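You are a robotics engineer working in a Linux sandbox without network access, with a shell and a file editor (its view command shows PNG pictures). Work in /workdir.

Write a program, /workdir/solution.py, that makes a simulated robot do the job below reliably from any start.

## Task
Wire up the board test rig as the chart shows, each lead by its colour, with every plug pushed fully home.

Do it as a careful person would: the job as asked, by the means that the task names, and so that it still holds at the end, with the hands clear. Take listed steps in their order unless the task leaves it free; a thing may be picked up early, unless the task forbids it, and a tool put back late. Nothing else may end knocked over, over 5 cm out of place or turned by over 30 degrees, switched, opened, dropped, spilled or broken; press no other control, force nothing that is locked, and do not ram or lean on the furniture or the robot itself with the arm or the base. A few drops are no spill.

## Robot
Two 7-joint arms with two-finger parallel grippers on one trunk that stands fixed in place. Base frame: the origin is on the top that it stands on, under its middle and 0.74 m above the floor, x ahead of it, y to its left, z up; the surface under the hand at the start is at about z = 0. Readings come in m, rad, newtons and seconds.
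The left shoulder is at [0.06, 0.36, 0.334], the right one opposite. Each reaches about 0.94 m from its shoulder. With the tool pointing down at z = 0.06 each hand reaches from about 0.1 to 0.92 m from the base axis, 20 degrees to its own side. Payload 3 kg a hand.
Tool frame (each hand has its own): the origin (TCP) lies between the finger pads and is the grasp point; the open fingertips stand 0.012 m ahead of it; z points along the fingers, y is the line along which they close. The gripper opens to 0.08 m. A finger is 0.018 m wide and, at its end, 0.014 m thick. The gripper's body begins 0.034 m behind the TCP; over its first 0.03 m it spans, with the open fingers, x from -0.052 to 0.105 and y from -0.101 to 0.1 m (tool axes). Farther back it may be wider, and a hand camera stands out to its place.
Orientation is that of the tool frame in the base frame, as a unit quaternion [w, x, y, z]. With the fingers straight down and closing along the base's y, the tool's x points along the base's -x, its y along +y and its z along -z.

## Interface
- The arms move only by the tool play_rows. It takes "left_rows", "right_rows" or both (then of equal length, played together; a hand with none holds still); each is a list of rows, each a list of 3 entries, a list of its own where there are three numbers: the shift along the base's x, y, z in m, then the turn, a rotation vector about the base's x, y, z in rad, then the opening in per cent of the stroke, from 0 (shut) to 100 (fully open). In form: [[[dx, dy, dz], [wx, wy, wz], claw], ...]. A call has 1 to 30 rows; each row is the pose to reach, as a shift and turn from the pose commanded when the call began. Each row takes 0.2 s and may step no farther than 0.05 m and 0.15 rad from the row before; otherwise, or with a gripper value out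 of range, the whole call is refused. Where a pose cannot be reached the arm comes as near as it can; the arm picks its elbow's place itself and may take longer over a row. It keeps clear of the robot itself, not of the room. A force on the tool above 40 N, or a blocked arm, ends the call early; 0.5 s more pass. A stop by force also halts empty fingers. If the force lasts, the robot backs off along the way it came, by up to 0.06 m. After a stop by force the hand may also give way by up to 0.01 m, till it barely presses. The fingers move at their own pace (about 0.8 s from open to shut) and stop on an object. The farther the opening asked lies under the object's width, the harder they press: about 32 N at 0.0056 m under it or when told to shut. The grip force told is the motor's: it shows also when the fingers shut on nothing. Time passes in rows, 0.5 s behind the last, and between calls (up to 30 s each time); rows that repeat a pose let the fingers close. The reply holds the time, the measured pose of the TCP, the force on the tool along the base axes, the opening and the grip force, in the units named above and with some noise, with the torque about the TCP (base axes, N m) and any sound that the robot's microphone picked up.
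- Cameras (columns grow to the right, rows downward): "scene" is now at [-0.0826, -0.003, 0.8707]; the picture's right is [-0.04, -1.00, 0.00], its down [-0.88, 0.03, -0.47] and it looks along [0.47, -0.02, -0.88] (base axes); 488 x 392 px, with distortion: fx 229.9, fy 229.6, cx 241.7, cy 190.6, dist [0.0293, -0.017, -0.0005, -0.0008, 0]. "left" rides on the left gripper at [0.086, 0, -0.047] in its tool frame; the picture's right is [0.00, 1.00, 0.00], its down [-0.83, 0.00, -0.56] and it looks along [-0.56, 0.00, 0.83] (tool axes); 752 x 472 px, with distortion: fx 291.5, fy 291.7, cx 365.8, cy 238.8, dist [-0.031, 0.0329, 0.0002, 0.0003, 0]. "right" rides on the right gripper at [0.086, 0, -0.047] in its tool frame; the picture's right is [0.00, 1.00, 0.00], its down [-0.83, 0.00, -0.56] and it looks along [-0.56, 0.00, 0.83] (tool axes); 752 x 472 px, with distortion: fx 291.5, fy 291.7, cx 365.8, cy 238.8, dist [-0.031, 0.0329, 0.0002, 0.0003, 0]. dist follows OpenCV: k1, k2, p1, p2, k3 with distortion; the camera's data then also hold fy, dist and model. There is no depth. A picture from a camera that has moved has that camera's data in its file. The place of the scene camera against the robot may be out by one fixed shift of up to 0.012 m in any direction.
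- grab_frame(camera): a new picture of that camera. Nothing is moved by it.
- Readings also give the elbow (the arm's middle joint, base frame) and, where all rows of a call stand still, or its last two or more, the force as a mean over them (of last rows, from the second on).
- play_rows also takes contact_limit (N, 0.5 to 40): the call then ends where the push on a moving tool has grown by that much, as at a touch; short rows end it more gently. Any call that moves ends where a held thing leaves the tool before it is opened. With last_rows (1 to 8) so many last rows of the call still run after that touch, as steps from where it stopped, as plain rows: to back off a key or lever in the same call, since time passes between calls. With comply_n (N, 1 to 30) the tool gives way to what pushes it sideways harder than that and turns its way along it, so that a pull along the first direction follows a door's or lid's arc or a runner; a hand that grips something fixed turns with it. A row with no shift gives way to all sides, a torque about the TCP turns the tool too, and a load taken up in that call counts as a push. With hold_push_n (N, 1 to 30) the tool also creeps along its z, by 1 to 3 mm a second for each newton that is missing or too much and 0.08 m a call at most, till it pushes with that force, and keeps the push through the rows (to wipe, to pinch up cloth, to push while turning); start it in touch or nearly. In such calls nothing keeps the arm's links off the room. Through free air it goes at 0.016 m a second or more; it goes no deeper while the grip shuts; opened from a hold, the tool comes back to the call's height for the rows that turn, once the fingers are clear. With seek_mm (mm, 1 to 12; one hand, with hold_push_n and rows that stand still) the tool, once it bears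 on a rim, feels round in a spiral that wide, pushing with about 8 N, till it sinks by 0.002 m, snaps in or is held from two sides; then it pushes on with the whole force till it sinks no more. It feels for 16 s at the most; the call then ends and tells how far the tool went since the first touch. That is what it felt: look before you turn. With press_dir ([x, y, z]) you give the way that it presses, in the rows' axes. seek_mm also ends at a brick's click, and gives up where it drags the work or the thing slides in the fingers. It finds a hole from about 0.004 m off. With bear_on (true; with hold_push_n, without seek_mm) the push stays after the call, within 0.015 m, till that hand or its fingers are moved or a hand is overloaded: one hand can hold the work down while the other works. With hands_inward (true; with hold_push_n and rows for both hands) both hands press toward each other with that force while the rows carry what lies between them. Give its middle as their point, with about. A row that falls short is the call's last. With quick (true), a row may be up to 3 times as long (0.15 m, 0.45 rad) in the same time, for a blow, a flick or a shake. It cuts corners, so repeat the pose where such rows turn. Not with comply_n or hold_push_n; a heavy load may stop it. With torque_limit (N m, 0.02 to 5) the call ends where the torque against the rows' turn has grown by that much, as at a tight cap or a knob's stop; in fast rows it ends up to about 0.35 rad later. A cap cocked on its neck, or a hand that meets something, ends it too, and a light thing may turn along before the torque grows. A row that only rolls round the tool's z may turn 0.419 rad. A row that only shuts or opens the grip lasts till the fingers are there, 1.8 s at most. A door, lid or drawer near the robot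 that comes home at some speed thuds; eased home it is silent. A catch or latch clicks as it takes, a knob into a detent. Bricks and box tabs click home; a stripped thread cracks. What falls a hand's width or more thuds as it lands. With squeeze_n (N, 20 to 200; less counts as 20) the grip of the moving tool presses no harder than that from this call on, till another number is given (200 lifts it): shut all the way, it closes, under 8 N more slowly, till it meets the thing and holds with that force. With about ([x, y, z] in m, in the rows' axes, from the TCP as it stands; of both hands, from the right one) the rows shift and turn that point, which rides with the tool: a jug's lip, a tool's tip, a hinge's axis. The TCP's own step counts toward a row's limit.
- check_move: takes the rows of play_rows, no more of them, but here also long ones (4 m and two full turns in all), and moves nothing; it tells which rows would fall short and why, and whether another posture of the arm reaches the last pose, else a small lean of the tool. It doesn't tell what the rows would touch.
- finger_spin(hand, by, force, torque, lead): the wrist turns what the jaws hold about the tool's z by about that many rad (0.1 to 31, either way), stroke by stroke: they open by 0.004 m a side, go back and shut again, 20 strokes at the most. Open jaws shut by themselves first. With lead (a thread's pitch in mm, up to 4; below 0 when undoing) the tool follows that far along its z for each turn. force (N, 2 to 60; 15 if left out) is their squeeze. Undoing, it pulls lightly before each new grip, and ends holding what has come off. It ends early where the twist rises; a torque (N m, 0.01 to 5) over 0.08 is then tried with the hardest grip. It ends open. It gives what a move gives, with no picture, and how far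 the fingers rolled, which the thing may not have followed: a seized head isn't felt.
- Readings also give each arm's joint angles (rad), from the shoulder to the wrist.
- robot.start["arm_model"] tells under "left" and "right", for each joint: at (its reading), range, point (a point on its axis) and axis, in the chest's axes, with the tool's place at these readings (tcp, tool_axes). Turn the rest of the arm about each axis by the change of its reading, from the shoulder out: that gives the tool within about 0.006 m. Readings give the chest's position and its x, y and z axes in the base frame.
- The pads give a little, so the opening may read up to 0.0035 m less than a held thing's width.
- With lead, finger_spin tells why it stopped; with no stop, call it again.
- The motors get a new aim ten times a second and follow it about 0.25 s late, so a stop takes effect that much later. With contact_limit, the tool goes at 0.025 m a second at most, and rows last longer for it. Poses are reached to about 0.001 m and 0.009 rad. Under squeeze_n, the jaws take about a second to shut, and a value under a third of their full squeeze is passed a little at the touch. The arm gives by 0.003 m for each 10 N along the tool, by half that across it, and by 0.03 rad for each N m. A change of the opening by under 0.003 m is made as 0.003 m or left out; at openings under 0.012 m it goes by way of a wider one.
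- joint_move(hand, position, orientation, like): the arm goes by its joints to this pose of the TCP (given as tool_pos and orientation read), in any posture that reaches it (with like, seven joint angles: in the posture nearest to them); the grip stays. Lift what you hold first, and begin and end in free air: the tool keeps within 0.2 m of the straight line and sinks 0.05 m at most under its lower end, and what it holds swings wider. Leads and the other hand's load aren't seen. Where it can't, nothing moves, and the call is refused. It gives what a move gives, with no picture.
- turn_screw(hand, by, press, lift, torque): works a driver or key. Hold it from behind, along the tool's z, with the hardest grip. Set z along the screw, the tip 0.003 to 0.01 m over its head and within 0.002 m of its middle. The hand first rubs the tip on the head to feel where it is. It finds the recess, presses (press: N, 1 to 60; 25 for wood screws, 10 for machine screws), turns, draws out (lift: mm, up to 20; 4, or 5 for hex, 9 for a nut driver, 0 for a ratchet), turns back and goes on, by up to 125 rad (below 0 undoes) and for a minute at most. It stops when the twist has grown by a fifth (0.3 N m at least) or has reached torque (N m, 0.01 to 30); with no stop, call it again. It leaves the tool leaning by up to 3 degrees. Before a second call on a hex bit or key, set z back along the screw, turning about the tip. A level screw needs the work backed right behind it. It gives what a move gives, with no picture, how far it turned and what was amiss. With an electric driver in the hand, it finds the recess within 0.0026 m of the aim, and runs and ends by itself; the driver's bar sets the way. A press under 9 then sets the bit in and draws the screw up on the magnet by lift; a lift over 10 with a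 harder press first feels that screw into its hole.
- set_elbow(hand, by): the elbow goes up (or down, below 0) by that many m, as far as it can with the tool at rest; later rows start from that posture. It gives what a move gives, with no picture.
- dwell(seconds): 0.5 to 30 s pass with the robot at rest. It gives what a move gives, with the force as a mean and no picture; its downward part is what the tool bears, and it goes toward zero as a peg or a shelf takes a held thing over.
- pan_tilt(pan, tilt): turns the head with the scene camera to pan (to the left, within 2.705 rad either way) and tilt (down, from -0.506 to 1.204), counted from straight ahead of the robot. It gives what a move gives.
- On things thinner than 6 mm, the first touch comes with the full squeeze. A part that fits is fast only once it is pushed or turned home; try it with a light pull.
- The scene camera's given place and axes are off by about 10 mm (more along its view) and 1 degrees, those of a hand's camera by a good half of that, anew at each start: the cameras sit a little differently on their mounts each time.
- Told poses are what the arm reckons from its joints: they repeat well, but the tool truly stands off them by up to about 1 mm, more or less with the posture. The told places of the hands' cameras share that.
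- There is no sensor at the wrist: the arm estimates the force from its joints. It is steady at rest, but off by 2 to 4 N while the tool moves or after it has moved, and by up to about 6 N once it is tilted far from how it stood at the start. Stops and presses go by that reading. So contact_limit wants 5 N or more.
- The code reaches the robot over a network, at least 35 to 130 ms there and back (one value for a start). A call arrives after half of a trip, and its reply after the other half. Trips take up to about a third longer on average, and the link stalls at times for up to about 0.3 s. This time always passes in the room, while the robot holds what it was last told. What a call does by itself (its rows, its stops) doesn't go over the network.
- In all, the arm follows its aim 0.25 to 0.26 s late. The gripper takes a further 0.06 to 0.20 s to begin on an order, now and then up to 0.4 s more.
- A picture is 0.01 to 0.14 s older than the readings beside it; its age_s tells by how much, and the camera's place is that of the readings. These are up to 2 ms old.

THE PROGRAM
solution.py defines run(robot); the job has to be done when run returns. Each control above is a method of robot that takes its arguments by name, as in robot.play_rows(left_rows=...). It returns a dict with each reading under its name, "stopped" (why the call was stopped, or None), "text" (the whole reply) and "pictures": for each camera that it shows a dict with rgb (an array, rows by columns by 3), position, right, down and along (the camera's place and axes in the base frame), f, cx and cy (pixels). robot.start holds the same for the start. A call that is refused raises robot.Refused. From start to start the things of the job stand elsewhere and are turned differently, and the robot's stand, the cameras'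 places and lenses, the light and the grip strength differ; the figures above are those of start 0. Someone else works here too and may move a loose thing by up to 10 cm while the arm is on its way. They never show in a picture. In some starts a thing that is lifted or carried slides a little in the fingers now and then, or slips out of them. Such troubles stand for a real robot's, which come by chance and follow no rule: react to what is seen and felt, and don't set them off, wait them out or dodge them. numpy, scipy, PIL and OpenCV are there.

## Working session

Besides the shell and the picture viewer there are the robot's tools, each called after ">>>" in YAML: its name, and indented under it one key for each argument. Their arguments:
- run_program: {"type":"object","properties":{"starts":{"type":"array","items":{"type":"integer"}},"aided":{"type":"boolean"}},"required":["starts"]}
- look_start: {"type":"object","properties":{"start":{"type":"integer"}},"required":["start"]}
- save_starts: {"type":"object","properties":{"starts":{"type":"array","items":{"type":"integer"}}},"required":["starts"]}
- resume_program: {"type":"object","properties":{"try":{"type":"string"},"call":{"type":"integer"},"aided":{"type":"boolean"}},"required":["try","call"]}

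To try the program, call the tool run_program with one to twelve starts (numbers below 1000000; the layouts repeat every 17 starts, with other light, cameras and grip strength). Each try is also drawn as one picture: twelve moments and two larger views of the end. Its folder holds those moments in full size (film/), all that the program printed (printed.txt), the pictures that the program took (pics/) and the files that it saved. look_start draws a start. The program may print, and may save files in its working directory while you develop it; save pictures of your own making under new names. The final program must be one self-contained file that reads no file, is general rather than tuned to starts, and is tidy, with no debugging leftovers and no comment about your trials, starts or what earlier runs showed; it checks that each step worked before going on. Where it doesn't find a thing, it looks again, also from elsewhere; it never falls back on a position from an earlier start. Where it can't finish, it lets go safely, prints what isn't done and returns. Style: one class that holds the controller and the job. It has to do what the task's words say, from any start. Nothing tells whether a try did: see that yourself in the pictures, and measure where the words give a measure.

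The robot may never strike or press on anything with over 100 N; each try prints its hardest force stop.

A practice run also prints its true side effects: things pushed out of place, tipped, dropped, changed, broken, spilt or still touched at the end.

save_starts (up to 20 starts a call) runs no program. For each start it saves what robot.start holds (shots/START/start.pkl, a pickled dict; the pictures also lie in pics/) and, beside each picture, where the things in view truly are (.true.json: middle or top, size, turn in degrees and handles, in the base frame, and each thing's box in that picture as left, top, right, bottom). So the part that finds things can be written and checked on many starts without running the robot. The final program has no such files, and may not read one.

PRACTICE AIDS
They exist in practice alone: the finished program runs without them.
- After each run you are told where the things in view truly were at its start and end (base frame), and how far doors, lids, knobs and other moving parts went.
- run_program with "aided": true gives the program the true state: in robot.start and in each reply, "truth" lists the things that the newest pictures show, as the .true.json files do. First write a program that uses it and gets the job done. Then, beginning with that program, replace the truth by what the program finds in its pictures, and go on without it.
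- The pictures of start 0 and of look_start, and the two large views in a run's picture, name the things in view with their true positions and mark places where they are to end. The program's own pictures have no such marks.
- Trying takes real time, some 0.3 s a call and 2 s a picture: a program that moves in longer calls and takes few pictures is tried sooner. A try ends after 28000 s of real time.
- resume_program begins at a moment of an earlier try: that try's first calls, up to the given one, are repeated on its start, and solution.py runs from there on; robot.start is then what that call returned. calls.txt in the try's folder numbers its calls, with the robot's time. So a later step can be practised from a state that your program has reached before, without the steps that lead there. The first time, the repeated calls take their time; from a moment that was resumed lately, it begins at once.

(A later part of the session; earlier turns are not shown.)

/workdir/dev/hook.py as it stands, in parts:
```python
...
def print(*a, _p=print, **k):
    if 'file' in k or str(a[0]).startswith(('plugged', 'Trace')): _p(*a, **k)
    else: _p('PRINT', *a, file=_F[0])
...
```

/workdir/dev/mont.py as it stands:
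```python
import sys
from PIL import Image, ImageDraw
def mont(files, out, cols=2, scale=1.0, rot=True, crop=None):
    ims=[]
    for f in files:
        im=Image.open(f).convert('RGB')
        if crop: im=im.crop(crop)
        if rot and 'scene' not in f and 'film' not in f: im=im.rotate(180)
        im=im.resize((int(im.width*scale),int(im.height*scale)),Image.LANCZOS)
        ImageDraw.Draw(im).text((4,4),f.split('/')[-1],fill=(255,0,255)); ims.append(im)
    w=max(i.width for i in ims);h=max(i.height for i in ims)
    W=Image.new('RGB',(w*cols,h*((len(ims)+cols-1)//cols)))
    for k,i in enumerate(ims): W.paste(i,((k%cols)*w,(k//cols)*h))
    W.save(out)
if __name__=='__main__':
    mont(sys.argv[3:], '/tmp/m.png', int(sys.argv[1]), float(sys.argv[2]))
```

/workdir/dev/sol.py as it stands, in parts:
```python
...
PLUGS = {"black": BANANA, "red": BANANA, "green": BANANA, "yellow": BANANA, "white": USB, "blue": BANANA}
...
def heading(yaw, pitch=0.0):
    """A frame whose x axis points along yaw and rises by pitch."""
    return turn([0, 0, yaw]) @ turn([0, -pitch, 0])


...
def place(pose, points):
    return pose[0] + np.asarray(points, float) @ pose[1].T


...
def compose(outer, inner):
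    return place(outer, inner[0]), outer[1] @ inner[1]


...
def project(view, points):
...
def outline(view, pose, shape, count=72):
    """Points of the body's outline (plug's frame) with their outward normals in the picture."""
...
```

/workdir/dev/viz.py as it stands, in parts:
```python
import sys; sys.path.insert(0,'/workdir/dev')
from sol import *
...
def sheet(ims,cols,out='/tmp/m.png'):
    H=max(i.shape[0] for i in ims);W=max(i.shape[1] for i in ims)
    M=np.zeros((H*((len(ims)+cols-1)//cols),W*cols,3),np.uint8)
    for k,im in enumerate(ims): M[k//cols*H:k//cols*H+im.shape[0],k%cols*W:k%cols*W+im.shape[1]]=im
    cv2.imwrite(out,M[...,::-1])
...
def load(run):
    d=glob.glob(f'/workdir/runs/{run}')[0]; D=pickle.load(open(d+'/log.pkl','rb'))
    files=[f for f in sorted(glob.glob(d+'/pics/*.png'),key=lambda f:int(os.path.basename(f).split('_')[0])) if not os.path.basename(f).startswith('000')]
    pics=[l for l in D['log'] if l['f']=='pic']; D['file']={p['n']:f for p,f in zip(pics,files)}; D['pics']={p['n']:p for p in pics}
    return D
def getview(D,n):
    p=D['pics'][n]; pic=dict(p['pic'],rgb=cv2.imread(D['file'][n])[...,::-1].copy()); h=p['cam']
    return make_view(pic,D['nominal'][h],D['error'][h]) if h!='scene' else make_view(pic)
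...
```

```bash
cd /workdir; cat dev/viz.py dev/pics.py | head -60; python3 - <<'EOF'
import sys; sys.path.insert(0,'/workdir/dev')
from viz import *
D=load('022_start31')
ims=[]
for n in (118,126,182,190,243,299):
    k=min((m for m in D['pics'] if m>=n)); v=getview(D,k); im=cv2.resize(v.rgb[150:472,180:560].astype(np.uint8),None,fx=1.4,fy=1.4,interpolation=cv2.INTER_CUBIC); im=np.clip(im*1.3,0,255).astype(np.uint8); cv2.putText(im,str(k),(5,30),0,.8,(255,0,255),2); ims.append(im)
sheet(ims,3)
EOF
```

```text
import sys; sys.path.insert(0,'/workdir/dev')
from sol import *
def crop(view,share,pose,shape,size=240,half=None,text=''):
    c=project(view,place(pose,[-0.014,0,0])); d=within(view.pose,place(pose,[-0.014,0,0]))[2]
    half=half or 0.03*291/d; k=size/(2*half)
    M=np.array([[-k,0,size/2+k*c[0]],[0,-k,size/2+k*c[1]]])
    a=cv2.warpAffine(view.rgb,M,(size,size),flags=cv2.INTER_CUBIC); a=np.clip(a*(120/max(np.median(view.rgb),40)),0,255).astype(np.uint8)
    b=cv2.warpAffine((share*255).astype(np.uint8),M,(size,size),flags=cv2.INTER_LINEAR); b=np.dstack([b]*3)
    pts,_=outline(view,pose,shape)
    for p in np.r_[project(view,place(pose,pts)),project(view,place(pose,[[shape.pin,0,0]]))]:
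        q=M@np.r_[p,1]
        cv2.circle(b,(int(q[0]*8),int(q[1]*8)),8,(255,0,255),-1,cv2.LINE_AA,3); cv2.circle(a,(int(q[0]*8),int(q[1]*8)),4,(0,255,255),-1,cv2.LINE_AA,3)
    cv2.putText(a,text,(2,12),0,0.4,(255,0,255),1)
    return np.hstack([a,b])
def sheet(ims,cols,out='/tmp/m.png'):
    H=max(i.shape[0] for i in ims);W=max(i.shape[1] for i in ims)
    M=np.zeros((H*((len(ims)+cols-1)//cols),W*cols,3),np.uint8)
    for k,im in enumerate(ims): M[k//cols*H:k//cols*H+im.shape[0],k%cols*W:k%cols*W+im.shape[1]]=im
    cv2.imwrite(out,M[...,::-1])
import pickle,glob,os
np.set_printoptions(precision=1,suppress=True,linewidth=200)
def load(run):
    d=glob.glob(f'/workdir/runs/{run}')[0]; D=pickle.load(open(d+'/log.pkl','rb'))
    files=[f for f in sorted(glob.glob(d+'/pics/*.png'),key=lambda f:int(os.path.basename(f).split('_')[0])) if not os.path.basename(f).startswith('000')]
    pics=[l for l in D['log'] if l['f']=='pic']; D['file']={p['n']:f for p,f in zip(pics,files)}; D['pics']={p['n']:p for p in pics}
    return D
def getview(D,n):
    p=D['pics'][n]; pic=dict(p['pic'],rgb=cv2.imread(D['file'][n])[...,::-1].copy()); h=p['cam']
    return make_view(pic,D['nominal'][h],D['error'][h]) if h!='scene' else make_view(pic)
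def getbench(D,n,plugged=()):
    rig=D['rigs'][D['pics'][n]['cam']]; return bench_map(getview(D,n),rig,plugged),rig
import sys; sys.path.insert(0,'/workdir/dev')
from viz import *
from mont import mont
D=load(sys.argv[1]); mont([D['file'][int(n)] for n in sys.argv[4:]],'/tmp/m.png',int(sys.argv[2]),float(sys.argv[3]))
```

View /tmp/m.png

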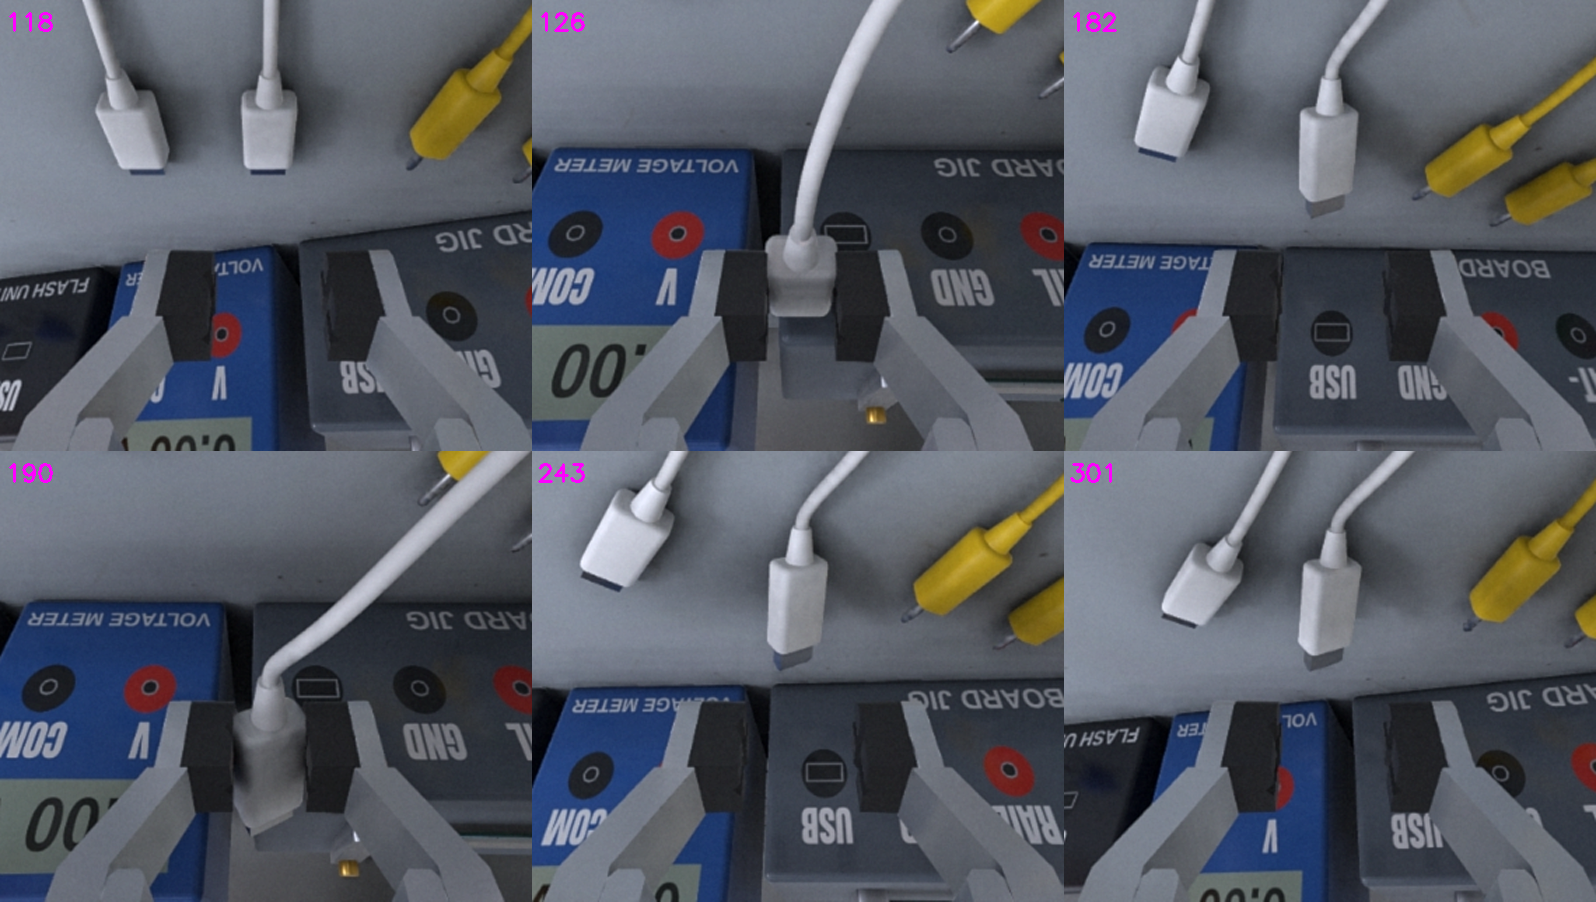

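```bash
cd /workdir; python3 dev/t54.py '0[12][0-9]*' > /tmp/all.txt; wc -l /tmp/all.txt; grep -c " p[+-]" /tmp/all.txt; python3 - <<'EOF'
import re
for l in open('/tmp/all.txt'):
    m=re.search(r' p([+-]\d+) off (\S+) (\S+) (\S+)',l)
    if (m and (abs(int(m[1]))>6 or abs(float(m[4]))>3 or abs(float(m[3]))>3)) or (not m and 'snap' not in l): print(l[:150].rstrip())
EOF
```

```text
236 /tmp/all.txt
211
_start5 #74 U g14.9 p+9 off +0.4 -0.5 +4.5 -1.2/0! -4.2/-1 3.3/8S 3.3/-2 4.4/14 8.5/20 snap
_start1 #490 B g11.2 p-20 off -5.8 -0.0 -5.2 5.1/-1 5.3/26 5.6/33 5.4/-0 5.7/21 6.0/34 5.6/2 5.7/24 5.8/35 5.7/0 5.8/24 5.9/34 FAIL
_start1 #802 B g0.0 p-18 off +15.3 -1.1 -4.2 3.4/-4! 2.0/-5 5.9/4 6.0/15 6.3/25 6.4/33 1.7/-4 5.9/6 6.0/13 6.4/23 6.5/30 6.0/-1! FAIL
start12 #814 B g11.1 p+1 off +4.3 -0.4 +4.7 -4.1/-0! -6.5/-1 5.0/6S 5.1/-3 6.0/21 10.1/21 snap FAIL
start12 #985 B g11.1 p+0 off -3.2 -5.1 +0.0 6.0/2 13.1/10 16.3/10 snap
start12 #1017 B g11.1 p+0 off -47.1 +7.0 -0.1 3.2/6 9.2/16 snap
_start3 #585 B g10.5 p-1 off -42.6 -16.0 -0.3 5.0/4 11.8/13 snap FAIL
start29 #522 B g11.1 p-7 off -4.4 +0.1 -1.5 4.4/2 10.2/14 10.3/21 10.4/31 10.4/32 10.4/34 10.3/10 10.6/25 15.6/22 15.8/26 16.9/28 snap
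start18 #275 B g11.7 p-11 off -3.4 +0.1 -1.9 3.1/5 3.3/28 4.2/30 5.0/32 7.2/29 10.0/28 14.9/24 18.4/20 18.5/5 17.8/1 FAIL
start18 #317 B g11.2 p-16 off -2.3 +1.2 -3.1 1.9/9 1.9/4 5.8/8S 6.2/21 6.3/32 6.3/3 6.3/30 6.3/32 6.3/6 6.5/28 6.6/31 6.7/36 FAIL
start41 #427 B g10.9 p+6 off -53.3 -1.3 +4.4 2.3/7 2.3/26 2.4/29 2.4/34 2.6/12 2.8/29 3.8/30 6.5/27 7.2/35 7.3/9 7.4/25 8.3/31 FAIL
start41 #731 B g11.2 p-13 off -1.7 +0.5 -3.3 2.1/9 2.1/4 5.9/8S 6.2/22 6.3/30 6.3/32 6.2/10 6.3/32 6.3/34 6.2/7 6.3/30 6.4/30 FAIL
start41 #789 B g11.2 p-18 off -2.4 +0.9 -4.7 2.8/7 3.0/28 3.1/32 3.7/8 3.6/29 3.7/34 3.8/8 4.8/27 8.3/24 15.8/18 18.6/12 18.5/4 FAIL
start46 #278 B g10.9 p+0 off -0.8 +7.8 +0.0 4.0/6 9.2/17 13.7/20 snap
start48 #291 B g10.6 p+4 off -23.8 +25.5 +1.3 4.3/5 9.6/12 14.7/14 snap
start48 #327 B g13.3 p-35 off -14.4 +18.5 -3.3 5.0/2 10.5/11 13.2/16 15.9/14 18.0/12 19.9/12 20.1/4 FAIL
start48 #906 B g10.9 p+4 off -19.7 -27.0 +2.3 -2.6/1! -5.4/-1 4.9/6S 7.4/23 11.7/19 13.4/25 snap
start51 #412 B g11.0 p-8 off -2.4 -1.2 -2.0 2.1/2! -1.2/-0 6.4/8S 7.1/24 7.1/31 7.2/37 7.2/3 7.3/28 7.3/33 7.3/4 7.4/26 7.4/33
start51 #525 B g11.0 p+0 off -9.1 -19.0 -1.1 7.4/3 12.8/8 14.6/7 snap
start58 #527 B g11.2 p-9 off -3.5 -0.3 -3.0 3.6/2! 3.6/1 2.1/0 2.6/1! 2.6/1 1.5/0 1.7/1! 1.7/1 0.9/0 1.2/-0! 2.1/27 3.5/32 FAIL
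start51 #80 U g15.0 p-11 off +1.1 -0.1 -1.4 0.8/9 0.8/2 2.0/7S -3.7/-1 -3.9/-0 -1.2/-0! -4.7/-1 1.3/7S -3.6/-2 -4.8/-2 -1.0/0! -4.5/-0
start20 #557 B g10.8 p+0 off -34.5 -25.1 -0.1 7.9/1 13.6/7 14.7/9 15.1/10 16.6/10 18.9/10 snap
start20 #673 B g11.0 p+0 off -50.1 -9.6 +1.3 5.8/8 10.7/18 15.3/19 snap
start31 #194 U g15.6 p+23 off -1.6 -4.2 +16.8 0.2/1! -2.9/-1 3.5/7 2.0/0 -4.5/-1 3.9/3 3.9/3 1.5/-0 8.9/1 8.9/6 8.9/7 9.4/10 FAIL
start31 #256 U g15.8 p+23 off -1.8 -5.9 +16.8 0.4/1! -2.7/-1 0.5/7 -0.7/-1 -5.9/0 0.5/9 0.5/4 0.5/8 -0.2/-1 -5.8/-0 0.5/10 0.5/3 FAIL
start31 #313 U g15.8 p+22 off +0.3 -4.9 +15.8 -1.3/1! -3.5/0 -0.9/8 -1.9/0 -5.6/-0 -1.1/0! -4.4/-1 -1.2/8 -2.5/-0 -4.8/1 -0.9/1! -3.8/-0 FAIL
start31 #736 B g12.0 p+0 off -52.6 -0.1 +4.0 1.4/0! -1.8/0 8.8/8S 9.6/17 14.6/23 snap
start31 #997 U g14.6 p+12 off -3.4 +0.6 +7.4 4.3/2 4.4/18 4.7/28 5.9/30 6.3/30 7.6/31 7.9/34 7.8/14 8.2/23 8.9/27 9.9/26 12.0/25 FAIL
start35 #456 B g10.9 p+0 off -6.4 -13.0 -0.5 6.2/4 11.9/13 15.4/12 snap
start63 #265 B g10.8 p+0 off -36.2 -25.2 +0.2 6.5/6 12.9/14 14.5/14 15.4/14 snap
start63 #523 B g11.0 p-9 off -3.8 -0.3 -2.0 4.5/11! 1.5/-2 8.8/7S 8.8/-4 7.7/-4 9.8/7 11.0/19 11.7/25 11.7/32 11.7/35 11.8/5 11.8/15
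```

```bash
cd /workdir; head -30 dev/t30.py | cut -c1-200; grep -l "hold" dev/t*.py; grep -n "PAD_FRONT" src/*; grep -n "def .*held\|def .*in_hand\|def see_hold" -A22 dev/src_v1/*.py dev/src_v2/*.py | cut -c1-190 | head -70
```

```text
import sys; sys.path.insert(0,'/workdir/dev')
from viz import *
import json,time
for r in sorted(glob.glob('/workdir/runs/01[3-5]_*')):
    try: D=load(os.path.basename(r))
    except Exception: continue
    ns=sorted(D['pics']); g=spot_rig(getview(D,ns[0])); p=D['pics'][ns[1]]
    v=make_view(dict(p['pic'],rgb=cv2.imread(D['file'][ns[1]])[...,::-1].copy())); t=time.time(); m=match_sockets(v,g)
    print(r[-12:],g[0]*1000,m and (m[0]*1000,round(np.degrees(yaw_of(m[1])),1)),D['rigs'] and D['rigs']['left'][0]*1000,'%.1fs'%(time.time()-t))
dev/t53.py
src/a_head.py:46:PAD_FRONT = np.array([0.009, 0.0, 0.001])
src/e_sock.py:97:    grid = plane_grid(PAD_FRONT - [0, 0.02, 0.004], np.array([0, 1e-4, 0]), np.array([0, 0, 5e-4]), 401, 17)
src/e_sock.py:122:            fingers = project(trial_views[0], place(trial_views[0].tool, PAD_FRONT))[0] - middle[0]
dev/src_v1/h_job.py:261:    def aim(self, plug, name, held):
dev/src_v1/h_job.py-262-        """Carries the plug to its socket and looks past it; gives the socket's pose as the camera sees it."""
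dev/src_v1/h_job.py-263-        socket = socket_point(self.rig, name), self.rig[1]
dev/src_v1/h_job.py-264-        side = np.sign(within(socket, self.pose()[0])[1]) or 1.0
dev/src_v1/h_job.py-265-
dev/src_v1/h_job.py-266-        def tool_at(back, aside, up):
dev/src_v1/h_job.py-267-            return compose(socket, compose((np.array([-plug.shape.pin - back, aside, up]), np.eye(3)), invert(held)))
dev/src_v1/h_job.py-268-
dev/src_v1/h_job.py-269-        self.travel(tool_at(0.035, 0.018 * side, 0.05), 0.012)
dev/src_v1/h_job.py-270-        for aside in (0.018, -0.018, 0.0):
dev/src_v1/h_job.py-271-            self.move(tool_at(0.012, aside * side, 0.028), hold=1)
dev/src_v1/h_job.py-272-            self.check_hold(plug.shape)
dev/src_v1/h_job.py-273-            offset = socket_offset(self.look(), self.rig, name, self.plugged)
dev/src_v1/h_job.py-274-            if offset is not None:
dev/src_v1/h_job.py-275-                return shifted(socket, offset)
dev/src_v1/h_job.py-276-        return socket
dev/src_v1/h_job.py-277-
dev/src_v1/h_job.py:278:    def push_home(self, plug, socket, held):
dev/src_v1/h_job.py-279-        """Feeds the pin into the socket gently, then pushes till the plug snaps home."""
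dev/src_v1/h_job.py-280-        axis, pin = socket[1][:, 0], plug.shape.pin
dev/src_v1/h_job.py-281-
dev/src_v1/h_job.py-282-        def depth():
dev/src_v1/h_job.py-283-            return within(socket, place(self.pose(), held[0]))[0] + pin
dev/src_v1/h_job.py-284-
dev/src_v1/h_job.py-285-        start = compose(shifted(socket, -(pin + 0.005) * axis), invert(held))
dev/src_v1/h_job.py-286-        self.move(shifted(start, [0, 0, 0.024] - 0.004 * axis))
dev/src_v1/h_job.py-287-        self.move(shifted(start, -0.002 * axis), step=0.008)
dev/src_v1/h_job.py-288-        self.move(start, hold=2)
dev/src_v1/h_job.py-289-        self.check_hold(plug.shape)
dev/src_v1/h_job.py-290-        rest = self.force
dev/src_v1/h_job.py-291-        self.play(0.0105 * axis, step=0.0012, hold=2, contact_limit=12)
dev/src_v1/h_job.py-292-        if depth() < 0.0025:
dev/src_v1/h_job.py-293-            self.play(-0.003 * axis, hold=1)
dev/src_v1/h_job.py-294-            self.play(hold=3, hold_push_n=12, seek_mm=4, press_dir=axis.tolist())
dev/src_v1/h_job.py-295-            if depth() < 0.0025:
dev/src_v1/h_job.py-296-                raise RuntimeError("the pin does not enter the socket")
dev/src_v1/h_job.py-297-        for _ in range(10):
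dev/src_v1/h_job.py-298-            push = (rest - self.force) @ axis
dev/src_v1/h_job.py-299-            if "snap" in str(self.state.get("heard")):
dev/src_v1/h_job.py-300-                return
```

```bash
cd /workdir; cat dev/t53.py | cut -c1-220; cat src/d_cam.py; cat > dev/t60.py <<'EOF'
import sys; sys.path.insert(0,'/workdir/dev')
from viz import *
out=[]
for r in sorted(glob.glob('/workdir/runs/0[12]*_*')):
    name=os.path.basename(r)
    if int(name[:3])<13: continue
    try: D=load(name)
    except Exception as e: continue
    for l in D['log']:
        if l['f']!='aim' or len(l['args'])<3 or not isinstance(l['args'][2],tuple): continue
        n=max(m for m in D['pics'] if m<=l['n']); p=D['pics'][n]
        if p['cam'] not in D['error']: continue
        try: v=getview(D,n)
        except Exception as e: continue
        plug,hold=l['args'][0],l['args'][2]; pose=compose(v.tool,hold); mid=place(pose,[-0.014,0,0])
        ts=[t for t in (p['truth'] or []) if t['name']==plug.colour+' test plug' and np.linalg.norm(np.array(t['centre'])-mid)<0.016]
        t=ts[0] if ts else None
        out.append(dict(run=name,n=n,colour=plug.colour,view=v,hold=hold,truth=t,tint=None))
        v.rgb=v.rgb.astype(np.uint8)
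pickle.dump(out,open('/tmp/held.pkl','wb')); print(len(out),sum(o['truth'] is not None for o in out))
EOF
python3 dev/t60.py; ls -la /tmp/held.pkl
```

```text
import re,glob,numpy as np,sys
def nums(s): return [float(x) for x in re.findall(r'-?\d+\.?\d*',s)]
rows=[]
for d in sorted(glob.glob('/workdir/runs/01[4-9]_*')):
    T=open(d+'/notes.txt').read()
    for blk in T.split('> carry_out')[1:]:
        if '> enter' not in blk: continue
        usb='white' in blk[:40]
        m=re.search(r'-> (\[.*?\]) F.*\n   #\d+ PIC\n(?:= socket.*\n)?= aim (\[.*?\]).*\n  truth (.*)\n> enter \(_, .*?, (\[.*?\]) e(\[.*?\])',blk)
        if not m: continue
        tool,sock,hold,e=[np.array(nums(m.group(k))) for k in (1,2,4,5)]
        ts=[nums(x) for x in m.group(3).split('array')[1:]]; ts=[t for t in ts if t[2]>55]
        if not ts: continue
        c=np.array(ts[0][:3]); yaw=np.radians(ts[0][3]); pit=np.radians(ts[0][4]-90)
        L=23.5 if usb else 26
        tip=c+L*np.array([np.cos(pit)*np.cos(yaw),np.cos(pit)*np.sin(yaw),np.sin(pit)])
        b=blk[blk.find('> enter'):]; b=re.split(r'> (?:next_step|let_go|inspect|locate)',b)[0]
        calls=re.findall(r'#(\d+) play_ \w t\d+ (\[.*?\]) -> (\[.*?\]) F (\[.*?\]) g\S+ q(.*)',b)
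        st=np.array(nums(calls[2][2])); after=np.array(nums(calls[3][2]))
        off=(tip+st-tool-sock)
        s=f"{d[-11:]} #{calls[3][0]} {'U' if usb else 'B'} pitch {ts[0][4]-90:+.0f} off {off[0]+5:+.1f} {off[1]:+.1f} {off[2]:+.1f} depth {after[0]-st[0]-5:.1f} {'STOP' if 'STOP' in calls[3][4] else '    '} {'seek' if 'c
        rows.append((np.hypot(*off[1:]),s,'STOP' in calls[3][4],after[0]-st[0]-5,usb))
for r in sorted(rows):
    if (r[2] or r[0]>1.8) and not r[4]: print(r[1])
print(len(rows),'banana free',sum(1 for r in rows if not r[2] and not r[4]))
for r in sorted(rows):
    if r[4]: print(r[1][12:],end=' | ')

# ---------------------------------------------------------------- cameras

def told_pose(picture):
    axes = np.array([picture["right"], picture["down"], picture["along"]], float).T
    return np.array(picture["position"], float), Rotation.from_matrix(axes).as_matrix()


def make_view(picture, nominal=(np.zeros(3), np.eye(3)), error=np.zeros(6)):
    """A picture with the poses of its camera and of the tool that carries it at nominal, off by error."""
    told = told_pose(picture)
    lens = np.array([[picture["f"], 0, picture["cx"]], [0, picture["fy"], picture["cy"]], [0, 0, 1]])
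    return SimpleNamespace(rgb=picture["rgb"], lens=lens, dist=np.array(picture["dist"], float),
                           pose=compose(told, (error[:3], turn(error[3:]))), tool=compose(told, invert(nominal)))


def project(view, points):
    local = within(view.pose, points)
    x, y = np.moveaxis(np.clip(local[..., :2] / np.maximum(local[..., 2:], 1e-4), -3, 3), -1, 0)
    k1, k2, p1, p2, k3 = view.dist
    r2 = np.minimum(x * x + y * y, 3.0)
    gain = 1 + r2 * (k1 + r2 * (k2 + r2 * k3))
    u = x * gain + 2 * p1 * x * y + p2 * (r2 + 2 * x * x)
    v = y * gain + 2 * p2 * x * y + p1 * (r2 + 2 * y * y)
    return np.stack([u, v], -1) * np.diag(view.lens)[:2] + view.lens[:2, 2]


def in_picture(view, pixels, margin=2):
    return ((pixels > margin) & (pixels < np.array(view.rgb.shape[1::-1]) - 1 - margin)).all(-1)


def sample(image, pixels, how=cv2.INTER_LINEAR):
    return cv2.remap(image, pixels.astype(np.float32), None, how, borderMode=cv2.BORDER_REPLICATE)


def plane_grid(corner, across, down, width, height):
    return corner + np.arange(width)[None, :, None] * across + np.arange(height)[:, None, None] * down


def colour_score(rgb, grey, colour):
    """How far each pixel differs toward a lead's colour from grey, the bench's colour in that light."""
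    r, g, b = np.moveaxis(np.log((rgb + 4.0) / (grey + 4.0)), -1, 0)
    if colour == "black":
        return -np.maximum(np.maximum(r, g), b)
    if colour == "white":
        return np.minimum(np.minimum(r, g), b)
    if colour == "yellow":
        return np.minimum(r, g) - b
    own, first, second = {"red": (r, g, b), "green": (g, r, b), "blue": (b, r, g)}[colour]
    return own - np.maximum(first, second)


def colour_share(rgb, grey, colour, shades=False):
    """From 0 to 1, how much each pixel has a lead's colour.

    With shades, black and white get a longer scale, on which a plug's edge shows against its shadow.
    """
    scale = SHADE_SCALES[colour] if shades and colour in SHADE_SCALES else COLOUR_SCALES[colour]
    return np.interp(colour_score(rgb, grey, colour), scale, (0, 1)).astype(np.float32)
240 215
-rw-r--r-- 1 agent agent 255781204 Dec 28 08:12 /tmp/held.pkl
```

```bash
cd /workdir; cat > dev/t61.py <<'EOF'
import sys; sys.path.insert(0,'/workdir/dev')
from viz import *
S=pickle.load(open('/tmp/held.pkl','rb'))
def tpose(s):
    t=s['truth']; R=heading(np.radians(t['yaw']+90),np.radians(t['tilt']-90)); return np.array(t['centre'])+R[:,0]*0.014,R
def tile(s,poses,text):
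    v=s['view']; c=project(v,place(v.tool,[0,0,0.004])); k=2.6
    M=np.array([[k,0,110-k*c[0]],[0,k,90-k*c[1]]]); a=cv2.warpAffine(v.rgb,M,(220,260),flags=cv2.INTER_CUBIC); a=np.clip(a*(125/max(np.median(v.rgb),40)),0,255).astype(np.uint8)
    sh=PLUGS[s['colour']]
    for pose,col in poses:
        pts,_=outline(v,pose,sh,40)
        for p in np.r_[project(v,place(pose,pts)),project(v,place(pose,[[sh.pin,0,0]]))]:
            q=M@np.r_[p,1]; cv2.circle(a,(int(q[0]*8),int(q[1]*8)),6,col,-1,cv2.LINE_AA,3)
    cv2.putText(a,text,(2,12),0,0.42,(255,0,255),1); return a
if __name__=='__main__':
    bad=[s for s in S if s['truth'] and abs(s['truth']['tilt']-90)>5]
    good=[s for s in S if s['truth'] and abs(s['truth']['tilt']-90)<2][::17]
    sheet([tile(s,[(compose(s['view'].tool,s['hold']),(0,255,255))],'%s %d p%+d'%(s['run'][-7:],s['n'],s['truth']['tilt']-90)) for s in (bad+good)[:28]],7)
    print(len(bad))
EOF
python3 dev/t61.py
```

```text
19
```

View /tmp/m.png

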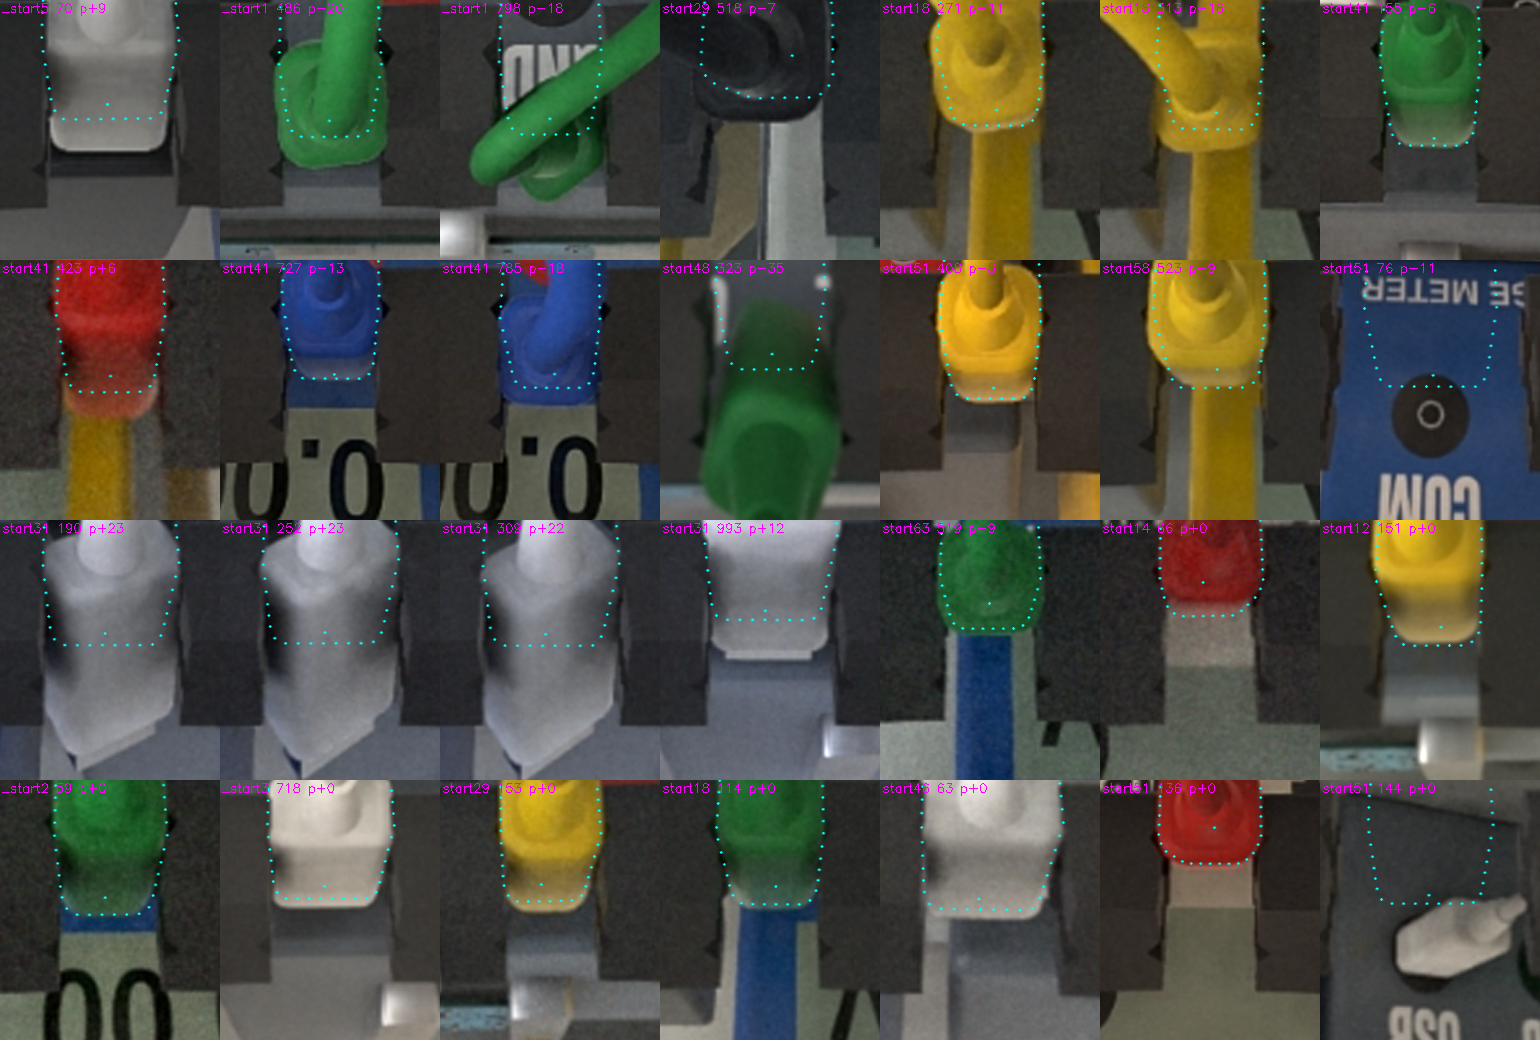

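```bash
cd /workdir; cat > dev/t62.py <<'EOF'
import re,glob,numpy as np,sys
def nums(s): return [float(x) for x in re.findall(r'-?\d+\.?\d*',s)]
for d in sorted(glob.glob('/workdir/runs/0[12]*')):
    if int(d.split('/')[-1][:3])<13: continue
    T=open(d+'/notes.txt').read()
    for blk in T.split('> carry_out')[1:]:
        if '> enter' not in blk: continue
        tr=re.findall(r'\n  truth (.*)',blk)
        if len(tr)<2: continue
        h=re.search(r'<(\w+) \[(.*?)\] yaw',blk); p=np.array(nums(h.group(2)))
        a=[nums(x) for x in tr[0].split('array')[1:]]; a=[t for t in a if np.linalg.norm(np.array(t[:2])-p[:2])<12]
        b=[nums(x) for x in tr[1].split('array')[1:]]; b=[t for t in b if t[2]>55]
        if b and abs(b[0][4]-90)>3 or a and abs(a[0][4]-90)>3:
            f=re.search(r'= fit .*?-> (.*)',blk)
            print(d[-11:],re.search(r'#\d+',blk).group(0),h.group(1),re.search(r'yaw \S+ tilt \S+ b.*?>',blk).group(0),'bench',a and (a[0][2],a[0][4]-90),'hand',b and b[0][4]-90,re.sub(r'\s+',' ',f.group(1)) if f else '','FAIL' if '!!' in blk.split('> locate')[0] else '')
EOF
python3 dev/t62.py
```

```text
/014_start5 #51 white yaw 0.0 tilt 0.25 b0 l0 h0> bench (5.0, 0.0) hand 9.0 [ 440.1 -136.9 7.1] e[ 0.1 -3.2 -12.4] 64/65 
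/015_start1 #474 green yaw 0.0 tilt 0.25 b0 l0 h0> bench (10.0, -20.0) hand -20.0 [428.6 10.8 9.9] e[-2.3 1.7 -6.8] 30/63 FAIL
/015_start1 #780 green yaw -0.2 tilt 0.25 b0 l0 h137> bench (11.0, -23.0) hand -18.0 [412.6 -30.5 7.5] e[ 2.9 -0.3 36.3] 37/62 FAIL
015_start14 #249 white yaw 0.0 tilt 0.25 b0 l0 h0> bench (5.0, 0.0) hand 5.0 [ 346.6 -206.6 5.6] e[ 0.1 -2.6 -16.2] 58/64 
015_start14 #425 green yaw 0.0 tilt 0.25 b0 l0 h90> bench (8.0, -12.0) hand -4.0 [337.3 -32.9 6.8] e[-0.2 1.2 23.3] 51/63 
015_start14 #496 black yaw 0.0 tilt 0.30 b0 l44 h61> bench (7.0, -4.0) hand -3.0 [ 331.6 -118. 4.7] e[ 1.4 2. -59.6] 46/63 
/015_start3 #190 white yaw 0.0 tilt 0.25 b0 l0 h8> bench (5.0, 0.0) hand 4.0 [ 345.6 -170.1 7.2] e[ -0.1 -3.2 -37.7] 59/65 
/015_start3 #516 green yaw -0.2 tilt 0.25 b1 l122 h153> bench (7.0, -2.0) hand 4.0 [ 350.5 -109.5 6.9] e[-0.8 -1.3 15.2] 55/63 
016_start24 #417 green yaw 0.0 tilt 0.25 b0 l0 h360> bench (7.0, -5.0) hand -2.0 [403.1 -1.6 6.6] e[ 3.9 2.2 11.9] 63/63 
016_start29 #504 black yaw -0.2 tilt 0.48 b0 l0 h0> bench (7.0, -7.0) hand -7.0 [362.5 244.7 4.4] e[-2.2 0.4 65.7] 51/62 
017_start18 #261 yellow yaw 0.0 tilt 0.28 b0 l0 h0> bench (9.0, -11.0) hand -11.0 [387.5 112.6 6.1] e[-5. 1.1 4.8] 48/63 FAIL
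017_start18 #303 yellow yaw 0.0 tilt 0.28 b0 l0 h0> bench (9.0, -16.0) hand -16.0 [367.1 111.5 6. ] e[-2.7 1.7 7. ] 39/63 FAIL
017_start41 #142 green yaw 0.0 tilt 0.25 b0 l0 h64> bench (8.0, -8.0) hand -6.0 [ 398. -130.3 5.6] e[ -0.7 3.5 -10.5] 62/63 
017_start41 #409 red yaw 0.0 tilt 0.28 b0 l12 h170> bench (6.0, 0.0) hand 6.0 [393.3 218.4 6.2] e[-0.7 -2. -0.7] 64/64 FAIL
017_start41 #709 blue yaw 0.4 tilt 0.25 b0 l40 h106> bench (10.0, -19.0) hand -13.0 [ 361.7 -187.3 5.4] e[ 1.5 4.1 -75.2] 49/63 FAIL
017_start41 #770 blue yaw 0.2 tilt 0.33 b0 l0 h0> bench (10.0, -19.0) hand -18.0 [ 405.2 -146.5 5.7] e[ 0.7 2.2 -40.6] 41/63 FAIL
017_start48 #266 green yaw 0.0 tilt 0.25 b0 l56 h0> bench (7.0, 2.0) hand 4.0 [299.5 -71.1 7.8] e[ -2.8 -1.1 -77.4] 55/63 
017_start48 #310 green yaw 0.0 tilt 0.25 b0 l23 h0> bench (16.0, -36.0) hand -35.0 [ 307.8 -135.1 9. ] e[ -0.6 -0.8 -27.4] 15/63 FAIL
017_start48 #881 black yaw 0.0 tilt 0.25 b6 l15 h25> bench (6.0, 0.0) hand 4.0 [262.2 111. 3. ] e[ -2. 0.2 146.4] 39/64 
018_start51 #395 yellow yaw 0.0 tilt 0.25 b0 l0 h0> bench (8.0, -8.0) hand -8.0 [410.5 83.4 5.6] e[1.5 3.9 3.2] 58/63 
018_start58 #511 yellow yaw 0.0 tilt 0.28 b0 l0 h0> bench (8.0, -9.0) hand -9.0 [378.4 118.2 3.6] e[ 2. 4. 58.9] 63/63 FAIL
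018_start58 #603 yellow yaw -0.2 tilt 0.25 b0 l0 h0> bench (8.0, -6.0) hand -5.0 [438.2 48.1 5.8] e[ 6.2 2.3 15.4] 48/63 
021_start51 #66 white yaw 0.0 tilt 0.25 b0 l0 h0> bench (8.0, -12.0) hand -11.0 [ 394.7 -188.7 6.5] e[0.4 1.8 2.7] 52/64 
022_start31 #178 white yaw 0.0 tilt 0.25 b0 l0 h0> bench (12.0, 23.0) hand 23.0 [ 342.1 -197.3 10.7] e[-0.5 0.3 -0.8] 33/64 FAIL
022_start31 #239 white yaw 0.0 tilt 0.25 b0 l0 h0> bench (12.0, 24.0) hand 23.0 [ 357.7 -197.9 10.1] e[-0.7 0.6 -2.1] 34/64 FAIL
022_start31 #295 white yaw 0.0 tilt 0.25 b0 l0 h0> bench (12.0, 23.0) hand 22.0 [ 344.5 -207. 9.9] e[ 0.3 0.6 -13.6] 28/64 FAIL
022_start31 #781 green yaw 0.0 tilt 0.25 b0 l0 h0> bench (8.0, -6.0) hand -5.0 [ 354.8 -359.4 7.2] e[ 9.7 4.1 -2. ] 53/64 
022_start31 #972 white yaw 0.0 tilt 0.25 b0 l157 h224> bench (8.0, 12.0) hand 12.0 [ 329.5 -185.2 8.3] e[-0.2 -0.7 7.7] 50/64 FAIL
022_start63 #507 green yaw 0.0 tilt 0.40 b0 l0 h0> bench (8.0, -9.0) hand -9.0 [ 397.3 -211.5 4.7] e[ 0.2 5.1 -0.3] 60/62 
```

```bash
cd /workdir; rm /tmp/held.pkl; cat > dev/t63.py <<'EOF'
import sys; sys.path.insert(0,'/workdir/dev')
from viz import *
out=[]
for r in sorted(glob.glob('/workdir/runs/0[12]*_*')):
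    name=os.path.basename(r)
    if int(name[:3])<13 or int(name[:3]) in (19,20,21): continue
    try: D=load(name)
    except Exception as e: continue
    for l in D['log']:
        if l['f']!='fit_plug' or l['args'][5]!=10.0: continue
        n=l['n']; p=D['pics'].get(n)
        if not p or p['cam'] not in D['error']: continue
        v=getview(D,n); _,grey,colour,pose=l['args'][:4]; mid=place(pose,[-0.014,0,0])
        ts=[t for t in (p['truth'] or []) if t['name']==colour+' test plug' and np.linalg.norm(np.array(t['centre'])-mid)<0.014]
        if not ts: continue
        rgb=v.rgb; v.rgb=None; c=project(v,mid).astype(int); y0,x0=max(c[1]-90,0),max(c[0]-90,0)
        out.append(dict(run=name,n=n,colour=colour,view=v,crop=(y0,x0,rgb[y0:y0+180,x0:x0+180].astype(np.uint8).copy()),grey=grey,pose=pose,truth=ts[0],old=l['ret']))
pickle.dump(out,open('/tmp/close.pkl','wb')); print(len(out),sum(abs(o['truth']['tilt']-90)>4 for o in out)); print(out[0]['truth'])
EOF
python3 dev/t63.py
```

```text
257 25
{'name': 'red test plug', 'centre': [0.37, 0.074, 0.006], 'size': [0.012, 0.012, 0.052], 'yaw': -75.0, 'tilt': 90, 'foot_top_z': [0.0, 0.012]}
```

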